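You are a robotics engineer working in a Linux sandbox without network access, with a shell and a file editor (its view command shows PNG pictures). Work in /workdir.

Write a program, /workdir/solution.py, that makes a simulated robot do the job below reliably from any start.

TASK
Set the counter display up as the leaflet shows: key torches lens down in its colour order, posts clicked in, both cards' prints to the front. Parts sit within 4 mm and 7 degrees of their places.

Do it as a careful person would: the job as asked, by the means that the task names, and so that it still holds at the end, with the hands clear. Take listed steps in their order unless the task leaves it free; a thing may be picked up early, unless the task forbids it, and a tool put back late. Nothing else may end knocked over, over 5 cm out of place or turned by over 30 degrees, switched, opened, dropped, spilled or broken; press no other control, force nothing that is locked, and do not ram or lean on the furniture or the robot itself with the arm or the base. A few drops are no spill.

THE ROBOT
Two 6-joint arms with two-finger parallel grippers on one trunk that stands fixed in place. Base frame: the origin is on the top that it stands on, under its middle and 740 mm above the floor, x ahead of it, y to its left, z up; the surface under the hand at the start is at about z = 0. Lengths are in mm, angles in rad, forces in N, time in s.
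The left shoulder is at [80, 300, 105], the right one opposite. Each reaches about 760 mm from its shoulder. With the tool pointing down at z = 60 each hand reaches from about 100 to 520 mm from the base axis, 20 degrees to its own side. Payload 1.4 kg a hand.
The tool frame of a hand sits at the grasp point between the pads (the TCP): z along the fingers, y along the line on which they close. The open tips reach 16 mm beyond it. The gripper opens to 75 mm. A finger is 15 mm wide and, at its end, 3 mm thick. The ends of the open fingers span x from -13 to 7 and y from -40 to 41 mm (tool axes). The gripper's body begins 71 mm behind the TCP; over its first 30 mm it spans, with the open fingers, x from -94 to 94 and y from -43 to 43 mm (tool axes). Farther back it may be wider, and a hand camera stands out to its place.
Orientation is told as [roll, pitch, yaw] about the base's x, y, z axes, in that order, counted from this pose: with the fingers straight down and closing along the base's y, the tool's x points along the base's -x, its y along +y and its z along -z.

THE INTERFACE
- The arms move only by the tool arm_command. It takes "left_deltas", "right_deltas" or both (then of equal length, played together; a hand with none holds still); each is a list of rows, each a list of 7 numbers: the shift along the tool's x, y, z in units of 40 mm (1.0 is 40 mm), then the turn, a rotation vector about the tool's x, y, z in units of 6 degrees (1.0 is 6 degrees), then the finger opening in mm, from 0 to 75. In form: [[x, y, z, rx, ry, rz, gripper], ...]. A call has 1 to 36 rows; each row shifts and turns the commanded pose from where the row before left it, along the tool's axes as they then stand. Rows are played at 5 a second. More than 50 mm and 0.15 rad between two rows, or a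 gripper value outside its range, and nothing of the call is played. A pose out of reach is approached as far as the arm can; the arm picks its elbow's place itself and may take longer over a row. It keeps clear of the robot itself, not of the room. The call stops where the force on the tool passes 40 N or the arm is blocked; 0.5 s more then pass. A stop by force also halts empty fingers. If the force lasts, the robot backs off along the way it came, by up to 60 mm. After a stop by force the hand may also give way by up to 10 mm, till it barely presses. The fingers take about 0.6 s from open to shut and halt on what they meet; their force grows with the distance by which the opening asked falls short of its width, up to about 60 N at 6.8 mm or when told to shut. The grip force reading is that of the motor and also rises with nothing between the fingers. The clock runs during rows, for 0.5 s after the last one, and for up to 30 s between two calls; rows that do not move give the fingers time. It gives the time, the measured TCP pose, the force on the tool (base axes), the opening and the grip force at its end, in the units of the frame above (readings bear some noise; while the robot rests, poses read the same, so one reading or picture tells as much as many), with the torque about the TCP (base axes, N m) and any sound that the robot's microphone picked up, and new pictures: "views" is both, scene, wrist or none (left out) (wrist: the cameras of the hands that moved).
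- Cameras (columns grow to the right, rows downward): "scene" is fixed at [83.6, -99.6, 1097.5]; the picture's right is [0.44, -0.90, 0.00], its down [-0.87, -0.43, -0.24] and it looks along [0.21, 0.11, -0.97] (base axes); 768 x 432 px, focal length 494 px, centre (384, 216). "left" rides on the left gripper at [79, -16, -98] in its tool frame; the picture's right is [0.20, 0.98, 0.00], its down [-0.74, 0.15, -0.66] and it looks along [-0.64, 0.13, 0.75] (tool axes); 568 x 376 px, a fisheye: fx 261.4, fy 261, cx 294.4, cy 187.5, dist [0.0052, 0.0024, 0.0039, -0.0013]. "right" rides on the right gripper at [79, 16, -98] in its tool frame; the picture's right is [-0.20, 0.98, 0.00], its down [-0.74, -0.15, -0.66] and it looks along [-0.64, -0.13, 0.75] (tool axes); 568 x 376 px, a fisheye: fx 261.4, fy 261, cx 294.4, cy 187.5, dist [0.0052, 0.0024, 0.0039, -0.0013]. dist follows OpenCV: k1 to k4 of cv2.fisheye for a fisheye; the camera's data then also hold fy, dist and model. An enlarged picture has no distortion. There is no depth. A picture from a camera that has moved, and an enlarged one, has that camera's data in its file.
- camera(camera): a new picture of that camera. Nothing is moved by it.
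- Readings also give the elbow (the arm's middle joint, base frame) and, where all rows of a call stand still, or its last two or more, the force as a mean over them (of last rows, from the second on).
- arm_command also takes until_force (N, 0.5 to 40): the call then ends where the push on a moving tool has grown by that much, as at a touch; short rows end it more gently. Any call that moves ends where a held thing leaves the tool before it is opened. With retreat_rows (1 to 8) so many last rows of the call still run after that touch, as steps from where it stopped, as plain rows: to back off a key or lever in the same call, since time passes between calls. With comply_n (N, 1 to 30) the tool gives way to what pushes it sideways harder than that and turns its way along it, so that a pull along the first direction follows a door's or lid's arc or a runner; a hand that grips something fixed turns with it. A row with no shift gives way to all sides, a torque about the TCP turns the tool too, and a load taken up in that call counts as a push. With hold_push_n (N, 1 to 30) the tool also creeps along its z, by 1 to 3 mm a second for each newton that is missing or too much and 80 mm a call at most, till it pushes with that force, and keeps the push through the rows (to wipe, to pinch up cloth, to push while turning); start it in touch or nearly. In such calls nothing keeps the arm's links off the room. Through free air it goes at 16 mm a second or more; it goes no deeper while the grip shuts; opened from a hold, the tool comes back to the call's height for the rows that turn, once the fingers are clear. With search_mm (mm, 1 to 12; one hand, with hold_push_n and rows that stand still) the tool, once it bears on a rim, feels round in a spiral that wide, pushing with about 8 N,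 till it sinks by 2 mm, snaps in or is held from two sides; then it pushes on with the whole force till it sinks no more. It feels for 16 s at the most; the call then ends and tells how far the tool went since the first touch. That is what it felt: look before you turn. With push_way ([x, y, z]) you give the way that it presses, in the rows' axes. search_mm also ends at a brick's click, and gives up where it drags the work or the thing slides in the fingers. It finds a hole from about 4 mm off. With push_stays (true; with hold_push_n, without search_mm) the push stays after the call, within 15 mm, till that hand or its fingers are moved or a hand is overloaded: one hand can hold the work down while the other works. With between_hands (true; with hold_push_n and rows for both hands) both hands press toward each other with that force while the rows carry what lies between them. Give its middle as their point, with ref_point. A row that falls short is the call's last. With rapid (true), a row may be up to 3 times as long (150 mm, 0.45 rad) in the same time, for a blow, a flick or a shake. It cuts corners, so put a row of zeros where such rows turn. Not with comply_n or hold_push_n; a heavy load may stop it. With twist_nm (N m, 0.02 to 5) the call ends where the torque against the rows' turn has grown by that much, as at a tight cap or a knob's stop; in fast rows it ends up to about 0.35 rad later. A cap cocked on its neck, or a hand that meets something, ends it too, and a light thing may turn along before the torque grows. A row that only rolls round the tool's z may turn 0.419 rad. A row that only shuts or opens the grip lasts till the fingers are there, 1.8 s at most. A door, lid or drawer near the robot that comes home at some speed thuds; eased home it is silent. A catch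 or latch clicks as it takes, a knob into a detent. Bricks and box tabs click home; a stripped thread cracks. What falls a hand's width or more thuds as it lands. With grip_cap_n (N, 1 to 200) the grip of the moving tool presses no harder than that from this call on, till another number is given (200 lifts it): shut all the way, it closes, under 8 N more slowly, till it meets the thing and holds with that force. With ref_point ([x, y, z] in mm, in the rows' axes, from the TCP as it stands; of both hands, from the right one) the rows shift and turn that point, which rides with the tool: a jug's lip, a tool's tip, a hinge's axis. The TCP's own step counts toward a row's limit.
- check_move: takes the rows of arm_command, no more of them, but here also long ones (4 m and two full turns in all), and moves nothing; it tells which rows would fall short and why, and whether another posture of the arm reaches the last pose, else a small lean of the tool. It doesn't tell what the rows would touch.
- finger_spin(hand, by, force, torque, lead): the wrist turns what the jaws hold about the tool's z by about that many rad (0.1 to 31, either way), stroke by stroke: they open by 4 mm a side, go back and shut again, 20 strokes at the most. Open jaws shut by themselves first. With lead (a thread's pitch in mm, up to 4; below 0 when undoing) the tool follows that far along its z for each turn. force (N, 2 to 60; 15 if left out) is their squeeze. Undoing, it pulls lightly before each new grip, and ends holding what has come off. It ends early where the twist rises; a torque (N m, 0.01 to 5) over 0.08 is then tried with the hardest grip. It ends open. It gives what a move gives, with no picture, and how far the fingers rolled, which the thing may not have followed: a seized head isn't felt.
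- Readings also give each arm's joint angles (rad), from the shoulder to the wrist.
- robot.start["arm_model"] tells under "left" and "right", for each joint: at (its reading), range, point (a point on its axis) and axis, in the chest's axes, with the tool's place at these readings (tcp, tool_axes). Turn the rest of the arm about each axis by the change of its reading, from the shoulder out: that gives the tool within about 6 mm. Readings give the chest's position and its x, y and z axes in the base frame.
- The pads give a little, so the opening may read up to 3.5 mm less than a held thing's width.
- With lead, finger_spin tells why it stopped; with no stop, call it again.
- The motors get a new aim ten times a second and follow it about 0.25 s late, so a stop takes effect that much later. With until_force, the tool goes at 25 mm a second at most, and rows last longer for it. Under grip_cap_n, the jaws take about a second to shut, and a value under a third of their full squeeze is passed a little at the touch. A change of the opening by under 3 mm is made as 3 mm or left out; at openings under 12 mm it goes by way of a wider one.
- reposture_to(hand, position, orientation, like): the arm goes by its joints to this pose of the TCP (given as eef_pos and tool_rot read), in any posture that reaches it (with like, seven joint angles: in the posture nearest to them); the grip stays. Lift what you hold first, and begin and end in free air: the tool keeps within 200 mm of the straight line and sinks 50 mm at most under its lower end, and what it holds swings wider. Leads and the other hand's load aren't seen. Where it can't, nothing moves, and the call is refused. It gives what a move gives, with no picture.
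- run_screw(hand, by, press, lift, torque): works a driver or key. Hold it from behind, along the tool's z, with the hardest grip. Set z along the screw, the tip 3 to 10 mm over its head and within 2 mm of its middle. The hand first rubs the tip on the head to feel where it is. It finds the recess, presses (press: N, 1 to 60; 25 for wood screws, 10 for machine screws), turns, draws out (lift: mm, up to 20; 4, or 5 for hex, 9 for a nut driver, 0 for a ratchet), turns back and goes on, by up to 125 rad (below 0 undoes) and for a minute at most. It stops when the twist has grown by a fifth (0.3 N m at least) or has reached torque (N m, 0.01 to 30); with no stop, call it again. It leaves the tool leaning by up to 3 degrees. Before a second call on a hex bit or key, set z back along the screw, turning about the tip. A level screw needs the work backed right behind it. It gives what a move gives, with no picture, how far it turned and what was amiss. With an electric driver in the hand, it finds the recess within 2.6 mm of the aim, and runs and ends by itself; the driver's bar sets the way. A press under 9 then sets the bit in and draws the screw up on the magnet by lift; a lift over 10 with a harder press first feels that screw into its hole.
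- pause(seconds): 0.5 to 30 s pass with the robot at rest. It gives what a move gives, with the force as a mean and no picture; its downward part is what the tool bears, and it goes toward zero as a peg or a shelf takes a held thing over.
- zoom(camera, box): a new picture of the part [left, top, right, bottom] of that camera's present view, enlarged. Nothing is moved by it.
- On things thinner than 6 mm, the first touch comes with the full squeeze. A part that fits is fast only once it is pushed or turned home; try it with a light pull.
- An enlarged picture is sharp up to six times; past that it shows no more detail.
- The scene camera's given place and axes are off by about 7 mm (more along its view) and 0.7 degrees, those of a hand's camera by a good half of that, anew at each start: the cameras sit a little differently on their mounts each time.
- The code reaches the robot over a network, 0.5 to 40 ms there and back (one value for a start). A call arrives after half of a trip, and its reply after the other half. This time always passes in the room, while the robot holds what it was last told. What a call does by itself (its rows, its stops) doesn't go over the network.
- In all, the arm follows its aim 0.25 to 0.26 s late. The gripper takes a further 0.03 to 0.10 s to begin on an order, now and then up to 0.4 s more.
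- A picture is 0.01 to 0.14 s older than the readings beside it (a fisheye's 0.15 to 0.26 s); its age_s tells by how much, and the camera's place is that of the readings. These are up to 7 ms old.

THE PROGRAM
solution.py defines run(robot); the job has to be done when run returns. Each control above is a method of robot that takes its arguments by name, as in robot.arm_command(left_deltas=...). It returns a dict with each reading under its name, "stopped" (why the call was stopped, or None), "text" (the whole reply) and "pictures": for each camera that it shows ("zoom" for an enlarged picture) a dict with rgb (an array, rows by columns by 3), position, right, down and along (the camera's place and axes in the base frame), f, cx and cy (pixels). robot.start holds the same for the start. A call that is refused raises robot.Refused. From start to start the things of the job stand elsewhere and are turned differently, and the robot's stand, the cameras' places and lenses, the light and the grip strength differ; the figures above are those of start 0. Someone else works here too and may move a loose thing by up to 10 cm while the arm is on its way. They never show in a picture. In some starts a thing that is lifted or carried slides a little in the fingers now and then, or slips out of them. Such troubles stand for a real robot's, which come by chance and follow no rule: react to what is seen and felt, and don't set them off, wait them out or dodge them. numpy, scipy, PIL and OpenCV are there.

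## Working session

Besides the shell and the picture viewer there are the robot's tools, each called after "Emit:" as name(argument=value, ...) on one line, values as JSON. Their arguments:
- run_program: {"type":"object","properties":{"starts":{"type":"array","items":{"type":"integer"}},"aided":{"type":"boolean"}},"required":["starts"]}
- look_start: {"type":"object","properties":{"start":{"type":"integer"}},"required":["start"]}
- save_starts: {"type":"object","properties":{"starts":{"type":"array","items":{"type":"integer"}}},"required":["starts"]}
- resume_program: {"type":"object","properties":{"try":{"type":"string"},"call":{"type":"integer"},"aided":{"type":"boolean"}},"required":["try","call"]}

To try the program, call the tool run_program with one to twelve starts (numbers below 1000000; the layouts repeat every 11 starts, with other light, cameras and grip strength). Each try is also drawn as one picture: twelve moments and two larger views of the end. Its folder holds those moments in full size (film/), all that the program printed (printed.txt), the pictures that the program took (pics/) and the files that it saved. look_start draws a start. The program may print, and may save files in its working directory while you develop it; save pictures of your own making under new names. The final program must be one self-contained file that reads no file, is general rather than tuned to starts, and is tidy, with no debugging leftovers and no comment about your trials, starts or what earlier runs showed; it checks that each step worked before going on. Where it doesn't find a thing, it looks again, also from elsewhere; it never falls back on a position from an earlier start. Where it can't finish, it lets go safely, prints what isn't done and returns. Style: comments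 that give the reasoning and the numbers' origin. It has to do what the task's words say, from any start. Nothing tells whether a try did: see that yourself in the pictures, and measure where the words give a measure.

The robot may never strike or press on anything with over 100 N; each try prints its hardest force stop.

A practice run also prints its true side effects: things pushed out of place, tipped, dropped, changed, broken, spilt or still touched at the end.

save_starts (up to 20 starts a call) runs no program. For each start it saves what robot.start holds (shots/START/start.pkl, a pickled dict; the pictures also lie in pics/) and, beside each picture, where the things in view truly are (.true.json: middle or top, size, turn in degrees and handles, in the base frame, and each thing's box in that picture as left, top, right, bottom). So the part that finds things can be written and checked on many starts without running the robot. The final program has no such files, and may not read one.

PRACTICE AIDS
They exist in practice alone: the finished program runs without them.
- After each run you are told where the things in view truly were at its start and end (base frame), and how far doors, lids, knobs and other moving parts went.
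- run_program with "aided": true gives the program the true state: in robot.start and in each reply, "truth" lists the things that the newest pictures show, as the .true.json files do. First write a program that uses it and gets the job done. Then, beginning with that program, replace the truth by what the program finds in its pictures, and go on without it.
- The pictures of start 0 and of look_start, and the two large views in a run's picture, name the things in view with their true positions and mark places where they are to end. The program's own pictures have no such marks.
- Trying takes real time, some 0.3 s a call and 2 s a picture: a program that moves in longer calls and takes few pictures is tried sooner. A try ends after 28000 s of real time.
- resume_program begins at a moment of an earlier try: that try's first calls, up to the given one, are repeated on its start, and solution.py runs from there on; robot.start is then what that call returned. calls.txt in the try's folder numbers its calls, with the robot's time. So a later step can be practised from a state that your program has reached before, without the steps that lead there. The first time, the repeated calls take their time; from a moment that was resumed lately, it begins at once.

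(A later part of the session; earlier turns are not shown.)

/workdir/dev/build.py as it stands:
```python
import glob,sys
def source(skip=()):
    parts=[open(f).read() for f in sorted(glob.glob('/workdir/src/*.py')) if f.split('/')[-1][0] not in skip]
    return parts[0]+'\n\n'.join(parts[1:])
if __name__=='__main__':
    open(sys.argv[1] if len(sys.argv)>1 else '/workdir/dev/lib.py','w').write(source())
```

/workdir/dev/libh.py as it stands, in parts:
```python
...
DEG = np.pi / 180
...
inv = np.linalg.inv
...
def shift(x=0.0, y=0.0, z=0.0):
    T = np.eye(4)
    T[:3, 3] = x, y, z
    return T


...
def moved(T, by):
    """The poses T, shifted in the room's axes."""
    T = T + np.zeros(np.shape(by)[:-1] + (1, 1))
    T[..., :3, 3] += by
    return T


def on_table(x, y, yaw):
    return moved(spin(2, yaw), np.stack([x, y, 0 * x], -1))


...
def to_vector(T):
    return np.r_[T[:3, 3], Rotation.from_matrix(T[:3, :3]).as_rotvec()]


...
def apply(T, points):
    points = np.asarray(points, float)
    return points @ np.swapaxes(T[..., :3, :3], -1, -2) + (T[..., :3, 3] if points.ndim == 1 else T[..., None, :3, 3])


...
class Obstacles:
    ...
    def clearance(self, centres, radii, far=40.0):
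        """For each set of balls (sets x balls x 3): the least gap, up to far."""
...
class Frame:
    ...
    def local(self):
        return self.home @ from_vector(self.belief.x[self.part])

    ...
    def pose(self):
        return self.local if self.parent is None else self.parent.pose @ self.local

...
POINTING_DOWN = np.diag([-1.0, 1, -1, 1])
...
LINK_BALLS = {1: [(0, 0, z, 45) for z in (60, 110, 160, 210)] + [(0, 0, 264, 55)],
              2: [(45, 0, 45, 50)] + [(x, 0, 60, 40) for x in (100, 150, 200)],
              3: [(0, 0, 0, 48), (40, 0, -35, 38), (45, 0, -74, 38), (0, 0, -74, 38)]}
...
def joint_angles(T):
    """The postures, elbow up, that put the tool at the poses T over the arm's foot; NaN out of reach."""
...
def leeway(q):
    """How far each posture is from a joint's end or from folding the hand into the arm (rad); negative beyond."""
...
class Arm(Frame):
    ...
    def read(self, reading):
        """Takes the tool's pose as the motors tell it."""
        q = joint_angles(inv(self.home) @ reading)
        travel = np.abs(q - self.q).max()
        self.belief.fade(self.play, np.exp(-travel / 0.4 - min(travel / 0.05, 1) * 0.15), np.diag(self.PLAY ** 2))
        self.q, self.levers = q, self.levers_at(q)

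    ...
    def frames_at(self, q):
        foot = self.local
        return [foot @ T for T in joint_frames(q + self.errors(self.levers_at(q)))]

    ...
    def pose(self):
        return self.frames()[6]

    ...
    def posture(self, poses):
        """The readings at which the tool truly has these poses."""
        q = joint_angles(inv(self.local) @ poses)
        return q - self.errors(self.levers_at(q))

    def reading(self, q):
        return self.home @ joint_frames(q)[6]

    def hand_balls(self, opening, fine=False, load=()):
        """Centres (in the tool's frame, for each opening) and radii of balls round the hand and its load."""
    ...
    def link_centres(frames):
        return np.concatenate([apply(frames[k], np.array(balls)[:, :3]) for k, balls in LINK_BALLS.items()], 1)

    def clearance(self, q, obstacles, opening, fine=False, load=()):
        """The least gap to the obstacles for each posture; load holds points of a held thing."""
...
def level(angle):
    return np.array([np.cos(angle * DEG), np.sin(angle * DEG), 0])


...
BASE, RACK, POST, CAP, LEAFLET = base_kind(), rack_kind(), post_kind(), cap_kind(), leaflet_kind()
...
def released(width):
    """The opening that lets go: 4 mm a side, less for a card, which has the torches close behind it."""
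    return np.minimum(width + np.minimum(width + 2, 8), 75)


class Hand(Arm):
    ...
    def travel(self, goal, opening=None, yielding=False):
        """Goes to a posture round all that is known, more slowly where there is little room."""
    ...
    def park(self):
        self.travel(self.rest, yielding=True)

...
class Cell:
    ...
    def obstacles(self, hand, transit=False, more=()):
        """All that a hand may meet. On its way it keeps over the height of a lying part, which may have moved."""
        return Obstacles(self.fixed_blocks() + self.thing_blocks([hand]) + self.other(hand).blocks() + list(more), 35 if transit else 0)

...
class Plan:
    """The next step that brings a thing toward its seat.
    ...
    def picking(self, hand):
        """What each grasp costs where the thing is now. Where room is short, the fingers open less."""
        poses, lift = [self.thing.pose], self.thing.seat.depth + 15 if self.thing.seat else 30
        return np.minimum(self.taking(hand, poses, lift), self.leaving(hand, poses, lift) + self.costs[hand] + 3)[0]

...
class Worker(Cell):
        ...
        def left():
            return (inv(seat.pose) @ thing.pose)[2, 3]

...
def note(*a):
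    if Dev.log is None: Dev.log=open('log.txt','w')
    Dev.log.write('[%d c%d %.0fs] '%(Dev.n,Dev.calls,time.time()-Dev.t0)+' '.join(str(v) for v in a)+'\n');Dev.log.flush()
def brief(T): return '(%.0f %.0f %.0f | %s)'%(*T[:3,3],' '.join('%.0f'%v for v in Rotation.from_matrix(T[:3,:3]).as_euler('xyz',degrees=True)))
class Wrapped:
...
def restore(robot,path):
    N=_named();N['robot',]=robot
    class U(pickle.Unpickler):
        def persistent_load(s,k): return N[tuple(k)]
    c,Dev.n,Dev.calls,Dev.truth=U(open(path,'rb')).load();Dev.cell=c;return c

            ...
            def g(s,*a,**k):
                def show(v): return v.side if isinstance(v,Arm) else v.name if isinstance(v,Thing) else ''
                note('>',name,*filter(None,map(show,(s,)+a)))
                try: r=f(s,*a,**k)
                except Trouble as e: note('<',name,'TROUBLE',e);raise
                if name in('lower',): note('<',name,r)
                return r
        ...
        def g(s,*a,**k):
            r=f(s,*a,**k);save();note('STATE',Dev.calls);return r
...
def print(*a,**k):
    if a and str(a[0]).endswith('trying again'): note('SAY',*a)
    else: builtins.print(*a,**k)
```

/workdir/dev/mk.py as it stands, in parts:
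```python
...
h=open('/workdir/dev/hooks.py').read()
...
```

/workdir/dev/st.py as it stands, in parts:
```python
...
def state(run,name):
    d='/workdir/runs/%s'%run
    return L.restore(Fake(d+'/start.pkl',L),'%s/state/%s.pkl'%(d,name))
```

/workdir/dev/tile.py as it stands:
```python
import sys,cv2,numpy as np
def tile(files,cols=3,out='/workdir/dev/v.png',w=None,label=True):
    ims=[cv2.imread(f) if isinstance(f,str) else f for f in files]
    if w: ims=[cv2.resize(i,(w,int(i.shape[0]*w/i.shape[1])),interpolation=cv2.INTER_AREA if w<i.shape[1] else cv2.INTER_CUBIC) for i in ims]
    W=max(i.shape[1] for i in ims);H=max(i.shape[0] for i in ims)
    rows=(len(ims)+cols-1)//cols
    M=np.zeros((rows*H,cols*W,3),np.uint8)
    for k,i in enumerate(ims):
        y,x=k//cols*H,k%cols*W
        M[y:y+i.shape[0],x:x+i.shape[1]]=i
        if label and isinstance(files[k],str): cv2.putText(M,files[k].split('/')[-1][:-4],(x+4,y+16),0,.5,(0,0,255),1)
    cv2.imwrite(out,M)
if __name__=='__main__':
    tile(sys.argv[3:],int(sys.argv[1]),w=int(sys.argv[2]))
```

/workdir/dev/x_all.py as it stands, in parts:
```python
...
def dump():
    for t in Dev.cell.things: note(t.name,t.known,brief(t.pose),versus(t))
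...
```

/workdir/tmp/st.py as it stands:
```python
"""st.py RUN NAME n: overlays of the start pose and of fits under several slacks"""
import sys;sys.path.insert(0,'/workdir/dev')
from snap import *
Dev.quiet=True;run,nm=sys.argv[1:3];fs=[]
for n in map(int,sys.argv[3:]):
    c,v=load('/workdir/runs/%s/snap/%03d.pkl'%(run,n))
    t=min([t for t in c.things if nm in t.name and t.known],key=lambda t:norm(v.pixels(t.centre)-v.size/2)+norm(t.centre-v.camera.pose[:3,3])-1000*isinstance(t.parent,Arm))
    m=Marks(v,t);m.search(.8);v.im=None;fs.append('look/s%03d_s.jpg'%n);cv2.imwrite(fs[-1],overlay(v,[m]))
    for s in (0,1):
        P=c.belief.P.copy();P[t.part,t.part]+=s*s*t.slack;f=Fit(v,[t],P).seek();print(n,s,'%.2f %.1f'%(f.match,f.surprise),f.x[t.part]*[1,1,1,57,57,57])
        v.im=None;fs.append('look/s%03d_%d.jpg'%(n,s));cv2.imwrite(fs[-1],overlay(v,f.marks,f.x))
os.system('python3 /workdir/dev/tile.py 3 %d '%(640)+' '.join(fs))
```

View /workdir/runs/048_start193/film.png

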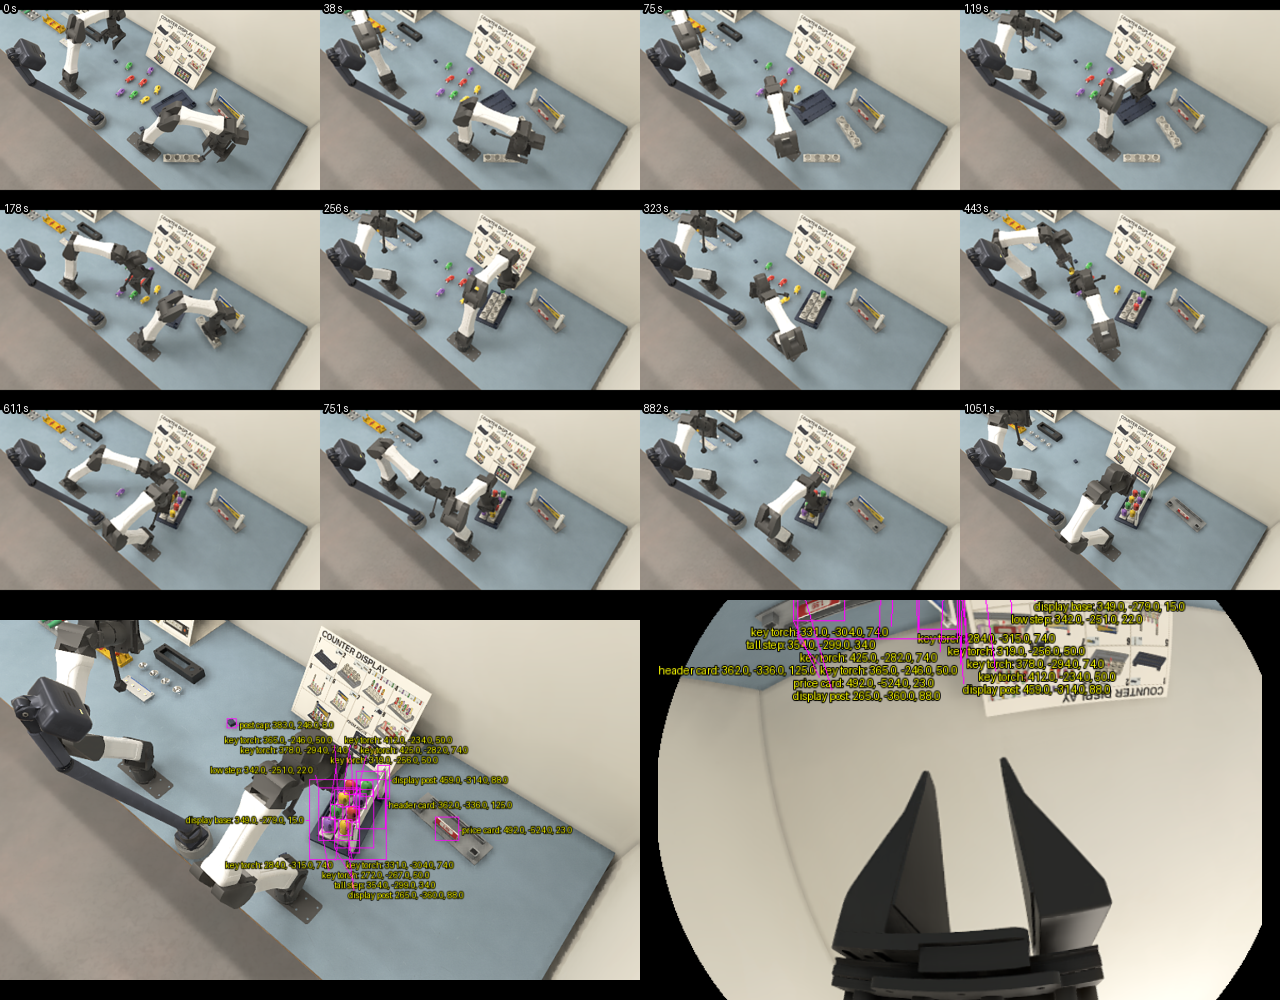

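```bash
cd /workdir && cat src/c_arm.py; grep -n "cap" runs/048_start182/log.txt | grep "PLAN\|True" | cut -c1-200; ls runs/048_start193/state | tail -3; ls dev
```

```text
# ----------------------------------------------------------------------------
# The arm and the hand as a model
# ----------------------------------------------------------------------------
# From robot.start["arm_model"]: each joint's offset from the one before, its axis and its zero.
JOINTS = [((0, 0, 0), 2, 0), ((20, 0, 105), 1, 0), ((0, 0, 264), 1, -np.pi / 2),
          ((245, 0, 60), 1, -np.pi / 2), ((0, 0, -74), 0, 0), ((0, 0, 0), 2, 0)]
POINTING_DOWN = np.diag([-1.0, 1, -1, 1])
FLANGE = shift(-44, 0, -166.3) @ POINTING_DOWN
# The joints' ranges, narrowed where the arm would swing behind the robot, fold up or stretch out straight.
LOWEST = np.array([-1.9, -1.2, 0.65, -1.535, -1.535, -2.059])
HIGHEST = np.array([1.9, 2.059, 2.95, 1.535, 1.535, 2.059])

# A finger, measured in the hand cameras' pictures. At each z of the tool: its back and front x, and its inner
# and outer face, counted from half the opening.
FINGER = np.array([[15.7, -4.8, 6.6, 0.0, 2.5], [-11.5, -27.5, 7.0, 0.4, 7.0], [-35.0, -47.6, 7.2, 1.8, 16.2],
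                   [-52.2, -72.6, 7.0, 3.6, 24.6], [-60.7, -82.0, 7.0, 3.7, 24.7]])
TIP = FINGER[0, 0]
FINGER_BACK = np.array([-0.34, 0, -0.94])  # along the wedge's middle
PALM = ((-94, 5), (-45, 45), (-100, -62))
HAND_ENDS = np.array([(x, s * y, z, r) for s in (1, -1) for x, y, z, r in (
    (0, 38, TIP, 0), (85, 8, -105, 29), (-94, 45, -62, 0), (5, 45, -62, 0), (-76, 27, -83, 20))])
# Balls (x, y, z, radius) round the links, in the frames of joints 2 to 4; sizes from the scene pictures.
LINK_BALLS = {1: [(0, 0, z, 45) for z in (60, 110, 160, 210)] + [(0, 0, 264, 55)],
              2: [(45, 0, 45, 50)] + [(x, 0, 60, 40) for x in (100, 150, 200)],
              3: [(0, 0, 0, 48), (40, 0, -35, 38), (45, 0, -74, 38), (0, 0, -74, 38)]}
# By check_move, the robot keeps a hand out of this room round each arm's foot and shoulder.
SHOULDER = [block((-48, 48), (-117, 117), (0, 60), 47), block((-64, 64), (-64, 64), (0, 160), 64)]


def joint_frames(q):
    """The frames of the six joints and of the tool over the arm's foot, for an array of postures."""
    frames, T = [], np.eye(4)
    for i, (offset, axis, zero) in enumerate(JOINTS):
        T = T @ shift(*offset) @ spin(axis, q[..., i] + zero)
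        frames.append(T)
    return frames + [T @ FLANGE]


def joint_angles(T):
    """The postures, elbow up, that put the tool at the poses T over the arm's foot; NaN out of reach."""
    wrist = T @ inv(FLANGE)
    x, y, z = np.moveaxis(wrist[..., :3, 3], -1, 0)
    q1 = np.arctan2(y, x)
    M = spin(2, -q1) @ wrist
    pitch = np.arctan2(M[..., 0, 2], M[..., 2, 2])
    r, h = np.hypot(x, y) + 74 * np.sin(pitch) - 20, z + 74 * np.cos(pitch) - 105
    upper, fore, d = 264, np.hypot(245, 60), np.hypot(r, h)
    with np.errstate(invalid="ignore"):
        q2 = np.arctan2(r, h) - np.arccos((upper ** 2 + d ** 2 - fore ** 2) / (2 * upper * d))
        q3 = np.pi - np.arccos((upper ** 2 + fore ** 2 - d ** 2) / (2 * upper * fore)) + np.arctan2(60, 245)
    return np.stack([q1, q2, q3, pitch - q2 - q3 + np.pi, np.arcsin(np.clip(-M[..., 1, 2], -1, 1)),
                     np.arctan2(M[..., 1, 0], M[..., 1, 1])], -1)


def leeway(q):
    """How far each posture is from a joint's end or from folding the hand into the arm (rad); negative beyond."""
    postures = np.reshape(q, (-1, 6))
    spare = np.nan_to_num(np.minimum(postures - LOWEST, HIGHEST - postures).min(1), nan=-1.0)
    near = spare > -0.05
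    frames = joint_frames(postures[near])
    # By check_move, the robot keeps its hand this far from the axis of its upper arm.
    p = apply(inv(frames[1]) @ frames[6], HAND_ENDS[:, :3])
    gaps = norm(p - p.clip(0, 264) * Z, axis=2) - HAND_ENDS[:, 3] - np.interp(p[..., 2], (100, 200), (39, 54))
    spare[near] = np.minimum(spare[near], gaps.min(1) / 200)
    return spare.reshape(np.shape(q)[:-1])


def finger_points(levels, pitch):
    """Points on both faces of the finger that lies toward +y, with the jaws shut."""
    points = []
    for z in levels:
        back, front, inner, outer = (np.interp(-z, -FINGER[:, 0], FINGER[:, k]) for k in range(1, 5))
        points.append(box(np.linspace(back, front, 2 + int((front - back) / pitch)), (inner, outer), [z]))
    return np.vstack(points)


class Arm(Frame):
    """The true pose of a hand's tool, as it follows from the joints' readings and the belief."""

    FINE = finger_points((TIP, 12, 8, 3, -3, -11.5, -20, -28, -35, -44, -52.2, -60.7), 8)
    COARSE = finger_points((TIP, 2, -11.5, -35, -52.2), 30)
    # Found by watching one part from many postures: the gears' play, and how the joints yield per metre of
    # level lever to the hand's weight. Whatever else the model lacks also goes into the play.
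    PLAY = np.array([0.1, 0.05, 0.06, 0.15, 0.2, 0.4]) * DEG
    SAG = np.array([0, 0.011, 0.014, 0.075, 0.11, 0])

    def __init__(self, belief, side, foot):
        super().__init__(belief, foot, spread(8, 3, 0.8, 0.3))
        self.side = side
        self.shoulders = Obstacles(placed(foot, SHOULDER) + placed(shift(y=-2 * foot[1, 3]) @ foot, SHOULDER), -np.inf)
        self.zeros = belief.add(np.array([1, 1, 1, 3, 3, 3]) * DEG)
        self.sag = belief.add(0.6 * self.SAG + 1e-4)
        self.play = belief.add(self.PLAY)
        self.q, self.levers, self.opening = np.zeros(6), np.zeros(6), 75.0
        self.camera = self.lens = self.held = None
        self.cached = (None, None)

    def read(self, reading):
        """Takes the tool's pose as the motors tell it."""
        q = joint_angles(inv(self.home) @ reading)
        travel = np.abs(q - self.q).max()
        self.belief.fade(self.play, np.exp(-travel / 0.4 - min(travel / 0.05, 1) * 0.15), np.diag(self.PLAY ** 2))
        self.q, self.levers = q, self.levers_at(q)

    def doubt(self, P, times):
        """Widens a covariance by what a false fit may have done to the calibration: some 2 mm at the hand."""
        P[self.part, self.part] += np.diag((times * spread(1, 1, 0.05, 0.05)) ** 2)
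        P[self.zeros, self.zeros] += np.diag((times * np.array([0.1, 0.15, 0.15, 0.3, 0.3, 0.3]) * DEG) ** 2)

    @staticmethod
    def levers_at(q):
        frames = joint_frames(q)
        weight = apply(frames[6], (-44, 0, -100))
        return np.stack([np.cross(T[..., :3, joint[1]], T[..., :3, 3] - weight)[..., 2]
                         for T, joint in zip(frames, JOINTS)], -1) / 1000

    def errors(self, levers):
        x = self.belief.x
        return x[self.zeros] + x[self.play] + (self.SAG + x[self.sag]) * levers

    def frames_at(self, q):
        foot = self.local
        return [foot @ T for T in joint_frames(q + self.errors(self.levers_at(q)))]

    def frames(self):
        q = self.q + self.errors(self.levers)
        key = q.tobytes() + self.belief.x[self.part].tobytes()
        if key != self.cached[0]:
            self.cached = (key, self.local @ np.array(joint_frames(q)))
        return self.cached[1]

    @property
    def pose(self):
        return self.frames()[6]

    def twists(self):
        A = np.zeros((6, len(self.belief.x)))
        A[:, self.part] = twist_map(self.local)
        joints = np.array([twist_map(T)[:, 3 + joint[1]] for T, joint in zip(self.frames(), JOINTS)]).T
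        A[:, self.zeros] = A[:, self.play] = joints
        A[:, self.sag] = joints * self.levers
        return A

    def posture(self, poses):
        """The readings at which the tool truly has these poses."""
        q = joint_angles(inv(self.local) @ poses)
        return q - self.errors(self.levers_at(q))

    def reading(self, q):
        return self.home @ joint_frames(q)[6]

    def hand_balls(self, opening, fine=False, load=()):
        """Centres (in the tool's frame, for each opening) and radii of balls round the hand and its load."""
        finger, eye = self.FINE if fine else self.COARSE, apply(self.camera.local, (0, 0, -10))
        balls = [(*p, 0) for p in np.vstack([finger, finger * [1, -1, 1]])]
        balls += [(*p, 3) for p in box((-94, -60, -28, 5), (-45, 0, 45), [-62])]
        balls += [(*p, 23) for p in box((-76, -44, -13), (-27, 0, 27), [-83])] + [(-44, 0, -125, 39), (*eye, 24)]
        balls += [(*(eye * t + np.array([-15, 0, -120]) * (1 - t)), 16) for t in (0.25, 0.5, 0.75)]
        balls = np.array(balls + [(*p, 0) for p in load], float)
        sides = np.r_[np.repeat([0.5, -0.5], len(finger)), np.zeros(len(balls) - 2 * len(finger))]
        return balls[:, :3] + np.multiply.outer(opening, sides)[..., None] * Y, balls[:, 3]

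    def hand_clearance(self, tools, obstacles, opening, fine=False):
        centres, radii = self.hand_balls(opening, fine)
        return obstacles.clearance(apply(tools, centres), radii)

    @staticmethod
    def link_centres(frames):
        return np.concatenate([apply(frames[k], np.array(balls)[:, :3]) for k, balls in LINK_BALLS.items()], 1)

    def clearance(self, q, obstacles, opening, fine=False, load=()):
        """The least gap to the obstacles for each posture; load holds points of a held thing."""
        frames = self.frames_at(q)
        centres, radii = self.hand_balls(opening, fine, load)
        gaps = np.minimum(obstacles.clearance(apply(frames[6], centres), radii),
                          obstacles.clearance(self.link_centres(frames), np.concatenate(list(LINK_BALLS.values()))[:, 3]))
        # The robot judges the way round itself by its readings.
        near = frames[6][:, 0, 3] < 260
        if near.any():
            centres = np.broadcast_to(centres, (len(q), *centres.shape[-2:]))[near]
            gaps[near] = np.minimum(gaps[near], self.shoulders.clearance(apply(self.reading(q[near]), centres), radii))
        return gaps

    def hand_blocks(self, opening):
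        """The hand as an obstacle, in the tool's frame. A finger's wedge is a stack of thin blocks."""
        blocks = [block(*PALM), block((-78, -10), (-34, 34), (-166, -100), 34)]
        levels = (TIP, 9, 2, -5, -12, -20, -28, -36, -48, -62)
        for end, root in zip(levels, levels[1:]):
            points = finger_points((end, root), 100) + [0, opening / 2, 0]
            xs, ys, zs = np.array([points.min(0), points.max(0)]).T
            blocks += [block(xs, side * ys, zs) for side in (1, -1)]
        eye = self.camera.local
        return blocks + placed(eye, [block((-14, 14), (-14, 14), (-26, 3))]) + [
            block((-15, eye[0, 3]), sorted((eye[1, 3] * 1.5, -eye[1, 3] / 2)), (-128, -102))]

    def blocks(self, q=None, opening=None):
        """The whole arm as an obstacle."""
        frames = self.frames() if q is None else self.frames_at(q)
        blocks = placed(frames[6], self.hand_blocks(self.opening if opening is None else opening))
        for k, balls in LINK_BALLS.items():
            blocks += placed(frames[k], [block((x - r, x + r), (y - r, y + r), (z - 0.8 * r, z + 0.8 * r), r)
                                         for x, y, z, r in balls])
        return blocks
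10:[6 c14 60s]   rec scene cap [ 135. -236.    8.] True match 0.96 colour 0.97 (137 -222 -0 | 0 0 157)
20:[17 c25 102s]   rec scene cap [386. 249.   8.] True match 0.97 colour 0.82 (386 249 -0 | -0 0 78)
74:[52 c70 224s] cap True (123 -225 -0 | 0 0 156) 
75:[52 c70 224s] cap True (375 246 -0 | -0 0 77) 
956:[256 c700 1561s] PLAN cap right take cost 17.9 at (123 -225 -0 | 0 0 156) (-3 0 20 | 180 -15 0)
970:[259 c712 1605s] PLAN cap right lay down cost 11.0 at (122 -226 28 | 0 -0 156) 
980:[261 c720 1625s] PLAN cap right take cost 3.6 at (198 -155 -0 | 0 -0 -41) (-6 0 18 | 180 30 180)
993:[264 c729 1641s] PLAN cap right set in cost 0.0 at (197 -157 29 | -0 -0 -41) 
1034:[271 c755 1714s] PLAN cap left take cost 10.1 at (376 245 -0 | -0 0 77) (0 0 20 | 180 0 90)
1048:[274 c766 1759s] PLAN cap left lay down cost 9.3 at (373 245 28 | 0 -0 77) 
1059:[276 c775 1776s] PLAN cap right take cost 2.8 at (228 60 -0 | -0 0 -20) (3 0 19 | 180 15 0)
1069:[279 c784 1789s] PLAN cap right set in cost 1.0 at (229 58 27 | -1 -0 -20) 
1239:[318 c877 1993s] cap True (457 -328 157 | -0 0 -169) 
1240:[318 c877 1993s] cap True (261 -365 157 | -0 0 -169) 
703.pkl
91.pkl
end.pkl
__pycache__
build.py
dsum.py
ed.py
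err0.pkl
ex.py
fake.py
h1.py
hooks.py
id1.py
id2.py
id3.py
id4.py
id5.py
id6.py
id7.py
id8.py
k0.py
kin.py
lib.py
libh.py
m0.png
m1.png
mk.py
mkd.py
mks.sh
montage.py
near.py
par.py
r2.py
rect.py
snap.py
st.py
sum.py
tile.py
torch-17.pkl
torch.pkl
torch17.pkl
v-17.png
v.jpg
v.png
v1.png
v17.png
world.py
x_all.py
x_drop.py
x_press.py
x_self.py
x_survey.py
```

```bash
cd /workdir && cat dev/st.py dev/near.py; cat dev/hooks.py | head -150
```

```text
"""load a saved state of a practice run"""
import sys,os;sys.path.insert(0,'/workdir/dev')
import libh as L
from libh import *
from fake import Fake
def state(run,name):
    d='/workdir/runs/%s'%run
    return L.restore(Fake(d+'/start.pkl',L),'%s/state/%s.pkl'%(d,name))
"""python3 dev/near.py RUN_START x y z [from_call] [n]: the program's views that show a place best"""
import sys,glob,pickle,re;sys.path.insert(0,'/workdir/dev')
from snap import *
from tile import tile
run=sys.argv[1];p=np.array(list(map(float,sys.argv[2:5])));first=int(sys.argv[5]) if len(sys.argv)>5 else 0;n=int(sys.argv[6]) if len(sys.argv)>6 else 3
out=[]
for f in sorted(glob.glob('/workdir/runs/%s/snap/*.pkl'%run),key=lambda f:int(f.split('/')[-1][:-4])):
    k=int(f.split('/')[-1][:-4])
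    if k<first: continue
    d=pickle.load(open(f,'rb'));pic=d['picture'];C=camera_in(pic);c=apply(inv(C),p)
    if c[2]<50: continue
    uv=c[:2]/c[2]*pic['f']+[pic['cx'],pic['cy']];im=cv2.imdecode(d['png'],1);h,w=im.shape[:2];r=130*pic['f']/c[2]
    if 0.3*r<uv[0]<w-0.3*r and 0.3*r<uv[1]<h-0.3*r:
        M=np.float32([[1,0,r-uv[0]],[0,1,r-uv[1]]])*(200/r)
        crop=cv2.warpAffine(im[...,::-1].copy() if False else im,M,(400,400));cv2.putText(crop,'%s %d %s'%(run[-2:],k,d['cam']),(4,16),0,.55,(255,0,0),2)
        out.append((r,k,d['cam'],crop[...,::-1].copy()))
print(run,len(out),[(k,c,int(r)) for r,k,c,_ in out][:40])
best=[o for o in sorted(out,key=lambda o:-o[0]) if o[2]=='scene'][:1]+[o for o in sorted(out,key=lambda o:-o[0]) if o[2]!='scene'][:n-1]
for i,o in enumerate(best): cv2.imwrite('/workdir/tmp/near_%s_%d.png'%(run[-2:],i),o[3])
"""dev-only instrumentation, appended to the sources in practice runs"""
import builtins,pickle,time,sys,os,traceback
import warnings;warnings.filterwarnings('ignore',message='Gimbal')
np.set_printoptions(precision=2,suppress=True,linewidth=220)
LIMIT=3000
class Dev:
    n=0;calls=0;t=0;log=None;t0=time.time();truth=None;view=None;cell=None
def note(*a):
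    if Dev.log is None: Dev.log=open('log.txt','w')
    Dev.log.write('[%d c%d %.0fs] '%(Dev.n,Dev.calls,time.time()-Dev.t0)+' '.join(str(v) for v in a)+'\n');Dev.log.flush()
def brief(T): return '(%.0f %.0f %.0f | %s)'%(*T[:3,3],' '.join('%.0f'%v for v in Rotation.from_matrix(T[:3,:3]).as_euler('xyz',degrees=True)))
class Wrapped:
    def __init__(s,robot): s.r=robot;s.start=robot.start;s.Refused=robot.Refused;Dev.truth=robot.start.get('truth');RESUME or pickle.dump(robot.start,open('start.pkl','wb'))
    def __getattr__(s,name):
        def f(**k):
            if time.time()-Dev.t0>LIMIT: raise SystemError('too long')
            Dev.calls+=1;r=getattr(s.r,name)(**k);Dev.truth=r.get('truth') or Dev.truth
            if name=='zoom': Dev.picture=r['pictures']['zoom'];Dev.cam=k['camera']
            else:
                Dev.reply={a:b for a,b in r.items() if a not in('pictures','truth')}
                extra=[l for l in r['text'].split('\n') if not l.startswith(('time','left_','right_','chest','left joints','right joints')) and 'stops so far' not in l]
                if extra or r['stopped']: note('  >>',name,r['stopped'],extra)
            return r
        return f
def overlay(view,marks,x=None):
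    b=view.camera.belief;x0=b.x
    if x is not None: b.x=x
    im=getattr(view,'im',None)
    if im is None: im=np.clip(view.rgb[:,:,::-1]*1.15,0,255).astype(np.uint8)
    for m in marks:
        for p,o in zip(m.projection()[0],m.agreement()): cv2.circle(im,tuple(np.round(p*16).astype(int).clip(-99999,99999)),14,(0,255,0) if o else (0,0,255),-1,cv2.LINE_AA,4)
    b.x=x0;view.im=im;return im
_vi=View.__init__
def _view_init(s,*a):
    _vi(s,*a);Dev.n+=1;s.n=Dev.n;Dev.view=s
View.__init__=_view_init
def snapshot(name=None):
    c=Dev.cell;os.makedirs('snap',exist_ok=True)
    d=dict(x=c.belief.x,P=c.belief.P.astype(np.float64),picture={k:v for k,v in Dev.picture.items() if k!='rgb'},png=cv2.imencode('.png',Dev.picture['rgb'])[1],cam=Dev.cam,truth=Dev.truth,
      things=[(t.name,t.found,t.home,t.slack,None if t.parent is None else (t.parent.side if isinstance(t.parent,Arm) else c.things.index(t.parent))) for t in c.things],
      hands={k:(h.q,h.levers,h.opening,h.camera.home,h.aim,None if h.held is None else c.things.index(h.held)) for k,h in c.hands.items()},scene=c.scene_camera.home,wall=c.side_wall,far_left=c.far_left,tints=c.tints)
    pickle.dump(d,open('snap/%s.pkl'%(name or '%03d'%Dev.n),'wb'))
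_cv=Cell.view
def _cell_view(s,*a,**k):
    v=_cv(s,*a,**k);Dev.cell=s;snapshot();return v
Cell.view=_cell_view
_seek=Fit.seek
def _fit_seek(s,*a,**k):
    r=_seek(s,*a,**k)
    if not getattr(Dev,'quiet',False):
        os.makedirs('look',exist_ok=True);im=overlay(s.view,s.marks,s.x);cv2.imwrite('look/%03d.jpg'%s.view.n,im)
        b=s.belief;before=[inv(s.view.camera.pose)@t.pose for t in s.things];x0=b.x;b.x=s.x;after=[inv(s.view.camera.pose)@t.pose for t in s.things];b.x=x0
        note('  fit',Dev.cam,getattr(s.things[0],'name','finger')+'+'*(len(s.things)-1),'match %.2f surprise %.0f n %d'%(s.match,s.surprise,sum(map(len,s.marks))),'moved',' '.join('%.1f/%.1f'%(apart(p,q)[0],apart(p,q)[1]/DEG) for p,q in zip(before[:1],after)))
    return r
Fit.seek=_fit_seek
_rec=recognise
def recognise(view,groups,spot,wary):
    Dev.quiet=True
    try: doubt=_rec(view,groups,spot,wary)
    finally: Dev.quiet=False
    group=([g for g in groups if g[0].found]+groups)[0];r=group[0].found
    f=Fit(view,group,view.camera.belief.P);f.refine(f.start,(.8,));os.makedirs('look',exist_ok=True);cv2.imwrite('look/%03d.jpg'%view.n,overlay(view,f.marks,f.x))
    note('  rec',Dev.cam,group[0].name,spot.round(),r,'match %.2f colour %.2f'%(f.match,colour_match(f)) if r else '',brief(group[0].pose) if r else 'doubt' if doubt else '');return doubt
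TRUE={'base':'display base','post':'display post','cap':'post cap'}
def versus(t):
    n='key torch' if 'torch' in t.name else TRUE.get(t.name,t.name);c=[x for x in Dev.truth or [] if x['name']==n]
    if not c: return ''
    x=min(c,key=lambda x:norm(x['centre']-t.centre));y=np.arctan2(t.pose[1,0],t.pose[0,0])/DEG
    return 'vs truth %s'%(t.centre-x['centre']).round(1)+('' if 'torch' in n else ' yaw %.1f tilt %s'%((y-x['yaw']+180)%360-180,x['tilt']))

def _named():
    G=globals();N={}
    for k,v in G.items():
        if isinstance(v,type) and v.__module__==Belief.__module__: N['class',k]=v
    for v in list(G.values())+list(TORCHES.values()):
        if isinstance(v,Kind): N['kind',v.name]=v;N['shape',v.name]=v.shape
    return N
def save(name=None):
    c=Dev.cell;os.makedirs('state',exist_ok=True);ids={id(v):k for k,v in _named().items()};ids[id(c.robot)]=('robot',)
    class P(pickle.Pickler):
        def persistent_id(s,o): return ids.get(id(o))
    with open('state/%s.pkl'%(name or Dev.calls),'wb') as f: P(f).dump((c,Dev.n,Dev.calls,Dev.truth))
def restore(robot,path):
    N=_named();N['robot',]=robot
    class U(pickle.Unpickler):
        def persistent_load(s,k): return N[tuple(k)]
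    c,Dev.n,Dev.calls,Dev.truth=U(open(path,'rb')).load();Dev.cell=c;return c

_pr=Hand.press
def _press(s,posture,point,force):
    r=_pr(s,posture,point,force);note('    press',force,'F',Dev.reply[s.side+'_contact_force'],'moved',(s.pose[:3,3]-s.frames_at(posture)[6][:3,3]).round(1),'open',s.opening);return r
Hand.press=_press

def traced(cls,names):
    for name in names:
        def wrap(f,name=name):
            def g(s,*a,**k):
                def show(v): return v.side if isinstance(v,Arm) else v.name if isinstance(v,Thing) else ''
                note('>',name,*filter(None,map(show,(s,)+a)))
                try: r=f(s,*a,**k)
                except Trouble as e: note('<',name,'TROUBLE',e);raise
                if name in('lower',): note('<',name,r)
                return r
            return g
        setattr(cls,name,wrap(getattr(cls,name)))
traced(Worker,['take','grip','set_in','hand_over','lay_down','move','clear_away','lower','let_go','second_eye','press_home','press_anew']);traced(Hand,['park'])
_ns=Plan.next_step
def _next(s,seat,*a,**k):
    r=_ns(s,seat,*a,**k);note('PLAN',s.thing.name,r[0].side,r[1],'cost %.1f'%s.cost,'at',brief(s.thing.pose),brief(r[2][0]) if r[1]=='take' else '');return r
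Plan.next_step=_next
_gl=Hand.glide
def _glide(s,pose,*a,**k):
    r=_gl(s,pose,*a,**k);d=to_vector(inv(pose)@s.pose);note('    glide',s.side,brief(pose),'miss',(s.pose[:3,3]-pose[:3,3]).round(1),'%.1f'%(norm(d[3:])/DEG),'F',r[s.side+'_contact_force'],'open',s.opening);return r
Hand.glide=_glide
_br=Worker.bring
def _bring(s,thing,seat):
    _br(s,thing,seat);d,a=seat.miss(thing);note('DONE',thing.name,'miss %.1f %.1f'%(d,a/DEG),versus(thing))
Worker.bring=_bring
for _n in('take','set_in','hand_over','lay_down'):
    def _w(f):
        def g(s,*a,**k):
            r=f(s,*a,**k);save();note('STATE',Dev.calls);return r
        return g
    setattr(Worker,_n,_w(getattr(Worker,_n)))

_fo=Cell.follow
def _follow(s,view,things,*a):
    r=_fo(s,view,things,*a)
    if not r: note('  UNSEEN',things[0].name)
    return r
Cell.follow=_follow

def print(*a,**k):
    if a and str(a[0]).endswith('trying again'): note('SAY',*a)
    else: builtins.print(*a,**k)
```

```bash
cd /workdir && cat > tmp/cp.py <<'E'
import sys;sys.path.insert(0,'/workdir/dev')
from st import *
job=state('048_start193','703')
cap=job.caps[1];h=job.right
print(cap.centre,h.local[:3,3],h.home[:3,3],job.belief.x[h.zeros]/DEG,job.left.local[:3,3],job.base.centre)
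plan=Plan(job,cap)
tools=cap.pose@plan.tools
q=h.posture(np.array([tools,moved(tools,30*Z)]))
lw=leeway(q).min(0)
for k in np.argsort(-lw)[:25]:
    qq=q[:,k]
    fr=h.frames_at(qq)
    cen,rad=h.hand_balls(released(plan.widths[k]),True)
    print(k,brief(plan.tools[k]),'cost %.1f'%plan.costs[h][k],'leeway %.3f'%lw[k],qq[0].round(2),'obst',plan.obstacles.clearance(apply(fr[6],cen),rad).round(1),'links',plan.obstacles.clearance(h.link_centres(fr), np.concatenate(list(LINK_BALLS.values()))[:, 3]).round(1),'sh',h.shoulders.clearance(apply(h.reading(qq),cen),rad).round(1))
print(plan.picking(h).min(),plan.picking(job.left).min())
E
python3 tmp/cp.py
```

```text
[ 120.27 -223.99    8.  ] [  63.65 -300.71   -1.56] [  60. -300.    0.] [ 0.32  0.18  0.15  2.02 -0.26  0.04] [ 63.47 300.07  -4.53] [ 341.21 -278.34   15.  ]
97 (-1 0 19 | 180 -24 0) cost 5.4 leeway 0.065 [ 0.2  -0.15  2.56  1.05  0.25 -0.58] obst [ 1.4 13.5] links [16.9 40. ] sh [0.3 0.6]
105 (-9 0 19 | 180 -24 0) cost 5.4 leeway 0.064 [ 0.17 -0.12  2.54  1.05  0.24 -0.55] obst [0.2 6.6] links [12.4 36.8] sh [7.7 8. ]
74 (-6 0 19 | 180 -30 0) cost 3.2 leeway 0.048 [ 0.14 -0.01  2.52  1.07  0.28 -0.5 ] obst [-1.   0.3] links [-3.3 19.1] sh [3.5 3.8]
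106 (-6 0 20 | 180 -12 0) cost 4.2 leeway 0.048 [ 0.3  -0.37  2.6   1.04  0.15 -0.71] obst [ 3.4 29.6] links [40. 40.] sh [0.7 0.8]
75 (-3 0 20 | 180 -15 0) cost 1.4 leeway 0.047 [ 0.28 -0.32  2.6   1.04  0.18 -0.68] obst [ 3.2 27.7] links [40. 40.] sh [0.4 0.5]
57 (-0 0 20 | 180 0 180) cost 0.4 leeway 0.041 [ 1.36 -0.72  2.69  1.13  0.02  1.36] obst [ 4.2 27.3] links [35.3 34.6] sh [-21.5 -14.2]
95 (1 0 20 | 180 12 180) cost 3.0 leeway 0.037 [ 1.   -0.71  2.67  1.18  0.23  1.73] obst [ 2.8 28.6] links [35.6 35.1] sh [-17.6 -14.5]
104 (-11 0 18 | 180 -36 0) cost 7.2 leeway 0.034 [ 0.09  0.13  2.47  1.09  0.3  -0.43] obst [-9.8 -9. ] links [-13.6   1.5] sh [6.5 6.8]
96 (-3 0 18 | 180 -36 0) cost 7.2 leeway 0.034 [ 0.11  0.1   2.49  1.08  0.31 -0.44] obst [-4.6 -1.2] links [-13.7   1.9] sh [-0.8 -0.5]
98 (2 0 20 | 180 -12 0) cost 4.2 leeway 0.028 [ 0.34 -0.4   2.62  1.05  0.16 -0.74] obst [ 1.5 28.5] links [40. 40.] sh [-3.8 -3.8]
111 (-0 0 20 | 180 0 130) cost 5.4 leeway 0.025 [ 1.18 -0.54  2.62  1.02  0.02  0.66] obst [-2.5 27.4] links [40. 40.] sh [-23.8 -23.4]
102 (-2 0 20 | 180 -12 180) cost 4.2 leeway 0.021 [ 1.66 -0.59  2.7   1.09 -0.16  1.05] obst [ 3.4 25.5] links [39.9 38.5] sh [-26.5 -15.3]
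58 (-3 0 19 | 180 15 180) cost 0.0 leeway 0.021 [ 0.86 -0.67  2.66  1.2   0.27  1.87] obst [ 2.5 29.6] links [37.  36.4] sh [-14.2 -14.4]
73 (-8 0 17 | 180 -45 0) cost 5.8 leeway 0.021 [ 0.06  0.3   2.42  1.12  0.34 -0.35] obst [-23.1  -8.4] links [-32.  -20.3] sh [1.9 2.3]
103 (-7 0 20 | 180 12 180) cost 3.0 leeway 0.020 [ 0.92 -0.69  2.66  1.19  0.23  1.81] obst [ 2.8 29.7] links [36.3 35.7] sh [-14.2 -14.4]
118 (-4 4 19 | 180 -30 -50) cost 8.2 leeway 0.013 [-0.45 -0.38  2.78  1.09  0.39 -0.77] obst [-11.1  -1.5] links [ 9.2 16.5] sh [-32.1 -31.8]
56 (3 0 20 | 180 -15 180) cost 1.4 leeway 0.008 [ 1.76 -0.53  2.69  1.08 -0.2   0.95] obst [ 2.5 25.5] links [40. 40.] sh [-29.  -15.2]
76 (0 0 20 | 180 0 0) cost 0.4 leeway 0.007 [ 0.53 -0.6   2.65  1.05  0.02 -0.95] obst [ 4.2 28. ] links [39.8 38.8] sh [-8.2 -8.2]
94 (6 0 20 | 180 -12 180) cost 4.2 leeway 0.006 [ 1.72 -0.57  2.69  1.08 -0.16  0.99] obst [ 1.6 26.2] links [40.  39.4] sh [-26.5 -15.7]
78 (6 0 18 | 180 30 0) cost 0.2 leeway 0.004 [ 1.44 -0.64  2.67  1.22 -0.48 -1.89] obst [ 1.2 24.2] links [38.3 37.3] sh [-19.8 -14.1]
108 (5 -6 17 | -180 -45 130) cost 10.8 leeway 0.002 [ 1.5   0.36  2.31  1.18 -0.23  0.26] obst [-8.9 21.1] links [-6.1 -4.2] sh [-16.3 -13.5]
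101 (1 0 19 | 180 -24 180) cost 5.4 leeway 0.000 [ 1.89 -0.36  2.68  1.06 -0.29  0.79] obst [ 2.8 23.9] links [40. 40.] sh [-29.6 -17.3]
99 (7 0 20 | 180 12 0) cost 3.0 leeway -0.008 [ 0.88 -0.74  2.68  1.11 -0.18 -1.3 ] obst [ 1.9 26.2] links [34.7 34.2] sh [-12.8 -13. ]
107 (-1 0 20 | 180 12 0) cost 3.0 leeway -0.008 [ 0.81 -0.73  2.68  1.08 -0.18 -1.22] obst [ 2.8 27.2] links [35.  34.5] sh [-11.  -11.1]
112 (-2 2 20 | -180 12 130) cost 5.0 leeway -0.009 [ 0.95 -0.75  2.68  1.04  0.19  0.89] obst [-1.8 21.8] links [34.1 33.7] sh [-13.2 -12.4]
inf inf
```

```bash
cd /workdir && cat dev/x_self.py; sed -n 150,230p dev/hooks.py; cat dev/mk.py
```

```text
def run(robot):
    c=Cell(Wrapped(robot));Dev.cell=c
    for h in c.hands.values():
        c.rise(h)
        h.travel(np.array([0.5 if h is c.left else 0,-.45,1.9,1.1,0,0]),75)
    def rows(h,qs,g=75):
        P=[h.aim]+[h.reading(q) for q in qs]
        return [[*map(float,d[:3]/40),*map(float,d[3:]/(6*DEG)),g] for d in (to_vector(inv(a)@b) for a,b in zip(P,P[1:]))]
    rng=np.random.default_rng(1);out=[];h=c.right;t0=time.time()
    while len(out)<500 and time.time()-t0<420:
        q=rng.uniform(LOWEST,HIGHEST);q[0]=rng.uniform(-1,1.9)
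        F=h.frames_at(q);b=h.hand_balls(75,h.COARSE);p=apply(F[6],b[:,:3])
        if p[:,2].min()<15: continue
        own=(norm(p[:,:2]-h.home[:2,3],axis=1)-b[:,3]).min();pole=(norm(p[:,:2],axis=1)-b[:,3]).min()
        if not(20<own<130 or 10<pole<130): continue
        qs=np.linspace(h.q,q,13)[1:]
        try: r=robot.check_move(right_deltas=rows(h,qs))
        except robot.Refused as e: note(e);continue
        out.append((qs,r['text']))
    pickle.dump(out,open('self.pkl','wb'))
    K=TORCHES['red']
    for lean1,lean2,ql in((24,25,[-0.63,-0.28,2.38,0.49,-1.1,-1.23]),):
        g1=[g for g in pinches((0,0,8),level(15+90),-level(15),24.8,7.5,(lean1,)) if g[0][2,0]<0][0][0]
        g2=[g for g in pinches((0,0,42),X,-Z,22,10,(lean2,)) if (g[0][1,0]<0)][0][0]
        ql=np.array(ql);H=c.left.reading(ql)@inv(g1)
        for d in(40,25,15,8,4,0,-4,-8):
            qr=joint_angles(inv(h.home)@H@g2@shift(-.34*d,0,-.94*d))
            r=robot.check_move(left_deltas=rows(c.left,np.linspace(c.left.q,ql,13)[1:],25),right_deltas=rows(h,np.linspace(h.q,qr,13)[1:],36))
            note(d,qr,r['text'])
"""python3 dev/mk.py STAGES [RESUME]: writes solution.py = sources + hooks + dev/x_all.py"""
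import sys;sys.path.insert(0,'/workdir/dev')
from build import source
s=source();open('/workdir/dev/lib.py','w').write(s)
h=open('/workdir/dev/hooks.py').read()
open('/workdir/dev/libh.py','w').write(s+'\n\n'+h)
a=sys.argv[1:]
head='STAGES=list(%s)\nRESUME=%r\n'%(a[0] if a else 'range(16)','/workdir/runs/%s/state/%s.pkl'%(a[1],a[2]) if len(a)>1 else None)
open('/workdir/solution.py','w').write(s+'\n\n'+h+'\n\n'+head+open('/workdir/dev/x_all.py').read())
```

```bash
cd /workdir && cat dev/x_all.py; cat > dev/x_sh.py <<'E'
def run(robot):
    job=restore(Wrapped(robot),'/workdir/runs/048_start193/state/703.pkl');h=job.right
    job.left.park();h.travel(h.posture(shift(220,-170,130)@POINTING_DOWN),30)
    def rows(h,qs,g=75):
        P=[h.aim]+[h.reading(q) for q in qs]
        return [[*map(float,d[:3]/40),*map(float,d[3:]/(6*DEG)),g] for d in (to_vector(inv(a)@b) for a,b in zip(P,P[1:]))]
    rng=np.random.default_rng(1);out=[];t0=time.time()
    G=CAP.grasps+CAP.makeshifts
    while len(out)<700 and time.time()-t0<420:
        r,a=rng.uniform(70,170),rng.uniform(-100,100)
        pose=on_table(*(h.home[:3,3]+r*level(a))[:2],rng.uniform(0,6.3));g=G[rng.integers(len(G))]
        tool=pose@g[0];q=joint_angles(inv(h.home)@tool)
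        if not leeway(q)>0.0: continue
        cen,rad=h.hand_balls(g[2],True);p=apply(tool,cen)
        if (p[:,2]-rad).min()<0: continue
        gap=h.shoulders.clearance(p[None],rad)[0]
        if not -25<gap<8: continue
        qs=np.linspace(h.q,q,9)[1:]
        try: rep=robot.check_move(right_deltas=rows(h,qs,float(g[2])))
        except robot.Refused as e: note(e);continue
        out.append((q,g[2],gap,rep['text']))
    pickle.dump(out,open('self.pkl','wb'))
    for o in out[:6]: print(o[2],o[3][:400])
E
python3 dev/mk.py; python3 - <<'E'
s=open('/workdir/dev/libh.py').read()
open('/workdir/solution.py','w').write(s+'\nRESUME=True\n'+open('/workdir/dev/x_sh.py').read())
E
sed -n 700,706p runs/048_start193/calls.txt
```

```text
_run=run
_init=Job.__init__
def _job_init(s,r): _init(s,r);Dev.cell=s
Job.__init__=_job_init
traced(Job,['survey','read_leaflet','place_base','complete','draw_rack_near','return_rack','withdraw']);traced(Worker,['look_over','put_all_down']);traced(Cell,['lose'])
def dump():
    for t in Dev.cell.things: note(t.name,t.known,brief(t.pose),versus(t))
_pb=Job.place_base
def _place_base(s):
    note(s.order);dump();save();note('STATE',Dev.calls);_pb(s);save();note('STATE',Dev.calls)
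Job.place_base=_place_base
def run(robot):
    w=Wrapped(robot)
    try:
        if RESUME:
            c=restore(w,RESUME)
            if not any(t.seat and t.parent is not c.rack for t in c.things) and not any(h.held for h in c.hands.values()): c.place_base()
            for k in STAGES: c.fill(*c.places[k])
            if STAGES[-1]==15: c.complete(c.places);c.return_rack();c.withdraw();print(c.undone(c.places))
        else: _run(w)
    except Exception: note(traceback.format_exc());print('exception')
    finally:
        dump();save('end')
        c=Dev.cell
        print('real %.0f s;'%(time.time()-Dev.t0),'misses',' '.join('%.1f/%.0f'%(s.miss(p)[0],s.miss(p)[1]/DEG) for s,ps in c.places for p in ps if p.seat is s))
700 989.0 s arm_command
701 990.7 s arm_command
702 991.2 s zoom
703 991.5 s zoom
704 1026.2 s arm_command
705 1029.3 s arm_command
706 1029.7 s zoom
```

Emit:
resume_program(try="048_start193", call=703)

```text
start 193: the program ran to its end; ended at 1007 s after 702 calls; force stops 0; side effects: none; picture: runs/049_start193/film.png
truly, at the start (base frame, mm): display base middle [358.0, -270.0, 15.0], turned 164.0 degrees; low step middle [138.0, -498.0, 12.0], turned 130.0 degrees; key torch middle [369.0, -13.0, 11.0], turned 83.0 degrees; key torch middle [281.0, -110.0, 11.0], turned 71.0 degrees; key torch middle [408.0, 148.0, 11.0], turned 96.0 degrees; key torch middle [225.0, 41.0, 11.0], turned 81.0 degrees; tall step middle [349.0, -521.0, 24.0], turned 68.0 degrees; key torch middle [264.0, -33.0, 11.0], turned 84.0 degrees; key torch middle [468.0, 13.0, 11.0], turned 98.0 degrees; key torch middle [337.0, 68.0, 11.0], turned 74.0 degrees; key torch middle [385.0, -118.0, 11.0], turned 102.0 degrees; post cap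 middle [129.0, -225.0, 8.0], turned 156.0 degrees; post cap middle [383.0, 246.0, 8.0], turned 77.0 degrees; header card middle [539.0, -538.0, 36.0], turned -103.0 degrees; price card middle [489.0, -526.0, 23.0], turned -103.0 degrees; display post middle [512.0, -429.0, 84.0], turned -103.0 degrees
truly, at the end (base frame, mm): display base middle [349.0, -279.0, 15.0], turned -167.0 degrees; low step middle [342.0, -251.0, 22.0], turned -167.0 degrees; key torch middle [331.0, -304.0, 74.0], turned -168.0 degrees; key torch middle [284.0, -315.0, 74.0], turned -168.0 degrees; key torch middle [319.0, -256.0, 50.0], turned -168.0 degrees; key torch middle [272.0, -267.0, 50.0], turned -167.0 degrees; tall step middle [354.0, -299.0, 34.0], turned -167.0 degrees; key torch middle [425.0, -282.0, 74.0], turned -167.0 degrees; key torch middle [378.0, -294.0, 74.0], turned -168.0 degrees; key torch middle [412.0, -234.0, 50.0], turned -168.0 degrees; key torch middle [365.0, -246.0, 50.0], turned -168.0 degrees; post cap middle [129.0, -225.0, 8.0], turned 156.0 degrees; post cap middle [383.0, 246.0, 8.0], turned 77.0 degrees; header card middle [362.0, -336.0, 125.0], turned -167.0 degrees; price card middle [461.0, -480.0, 23.0], turned -139.0 degrees; display post middle [459.0, -314.0, 88.0], turned -167.0 degrees
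-13.166526794433594 right hand would fall short: row 7, 8 (row 7: the arm would meet the robot's body; short by 15.0 mm and 0.087 rad; no clear posture reaches the last pose from here; it does with the tool turned by [-0.192, 0.175, 0.0] rad about the base axes)
-22.70166015625 right hand would fall short: row 7, 8 (row 7: the arm would meet the robot's body; short by 15.0 mm and 0.105 rad; no clear posture reaches the last pose from here; it does with the tool turned by [-0.017, 0.506, -0.14] rad about the base axes)
-4.069324493408203 right hand would fall short: row 8 (row 8: the arm would meet the robot's body; short by 6.0 mm and 0.017 rad; no clear posture reaches the last pose from here; it does with the tool turned by [-0.227, 0.14, 0.0] rad about the base axes)
-13.405525207519531 right hand would fall short: row 5, 6, 7, 8 (row 5: the arm would meet the robot's body; short by 16.0 mm and 0.14 rad; no clear posture reaches the last pose from here; it does with the tool turned by [-0.262, 0.035, 0.0] rad about the base axes)
-15.523828506469727 every row is in reach
-2.105438232421875 every row is in reach
```

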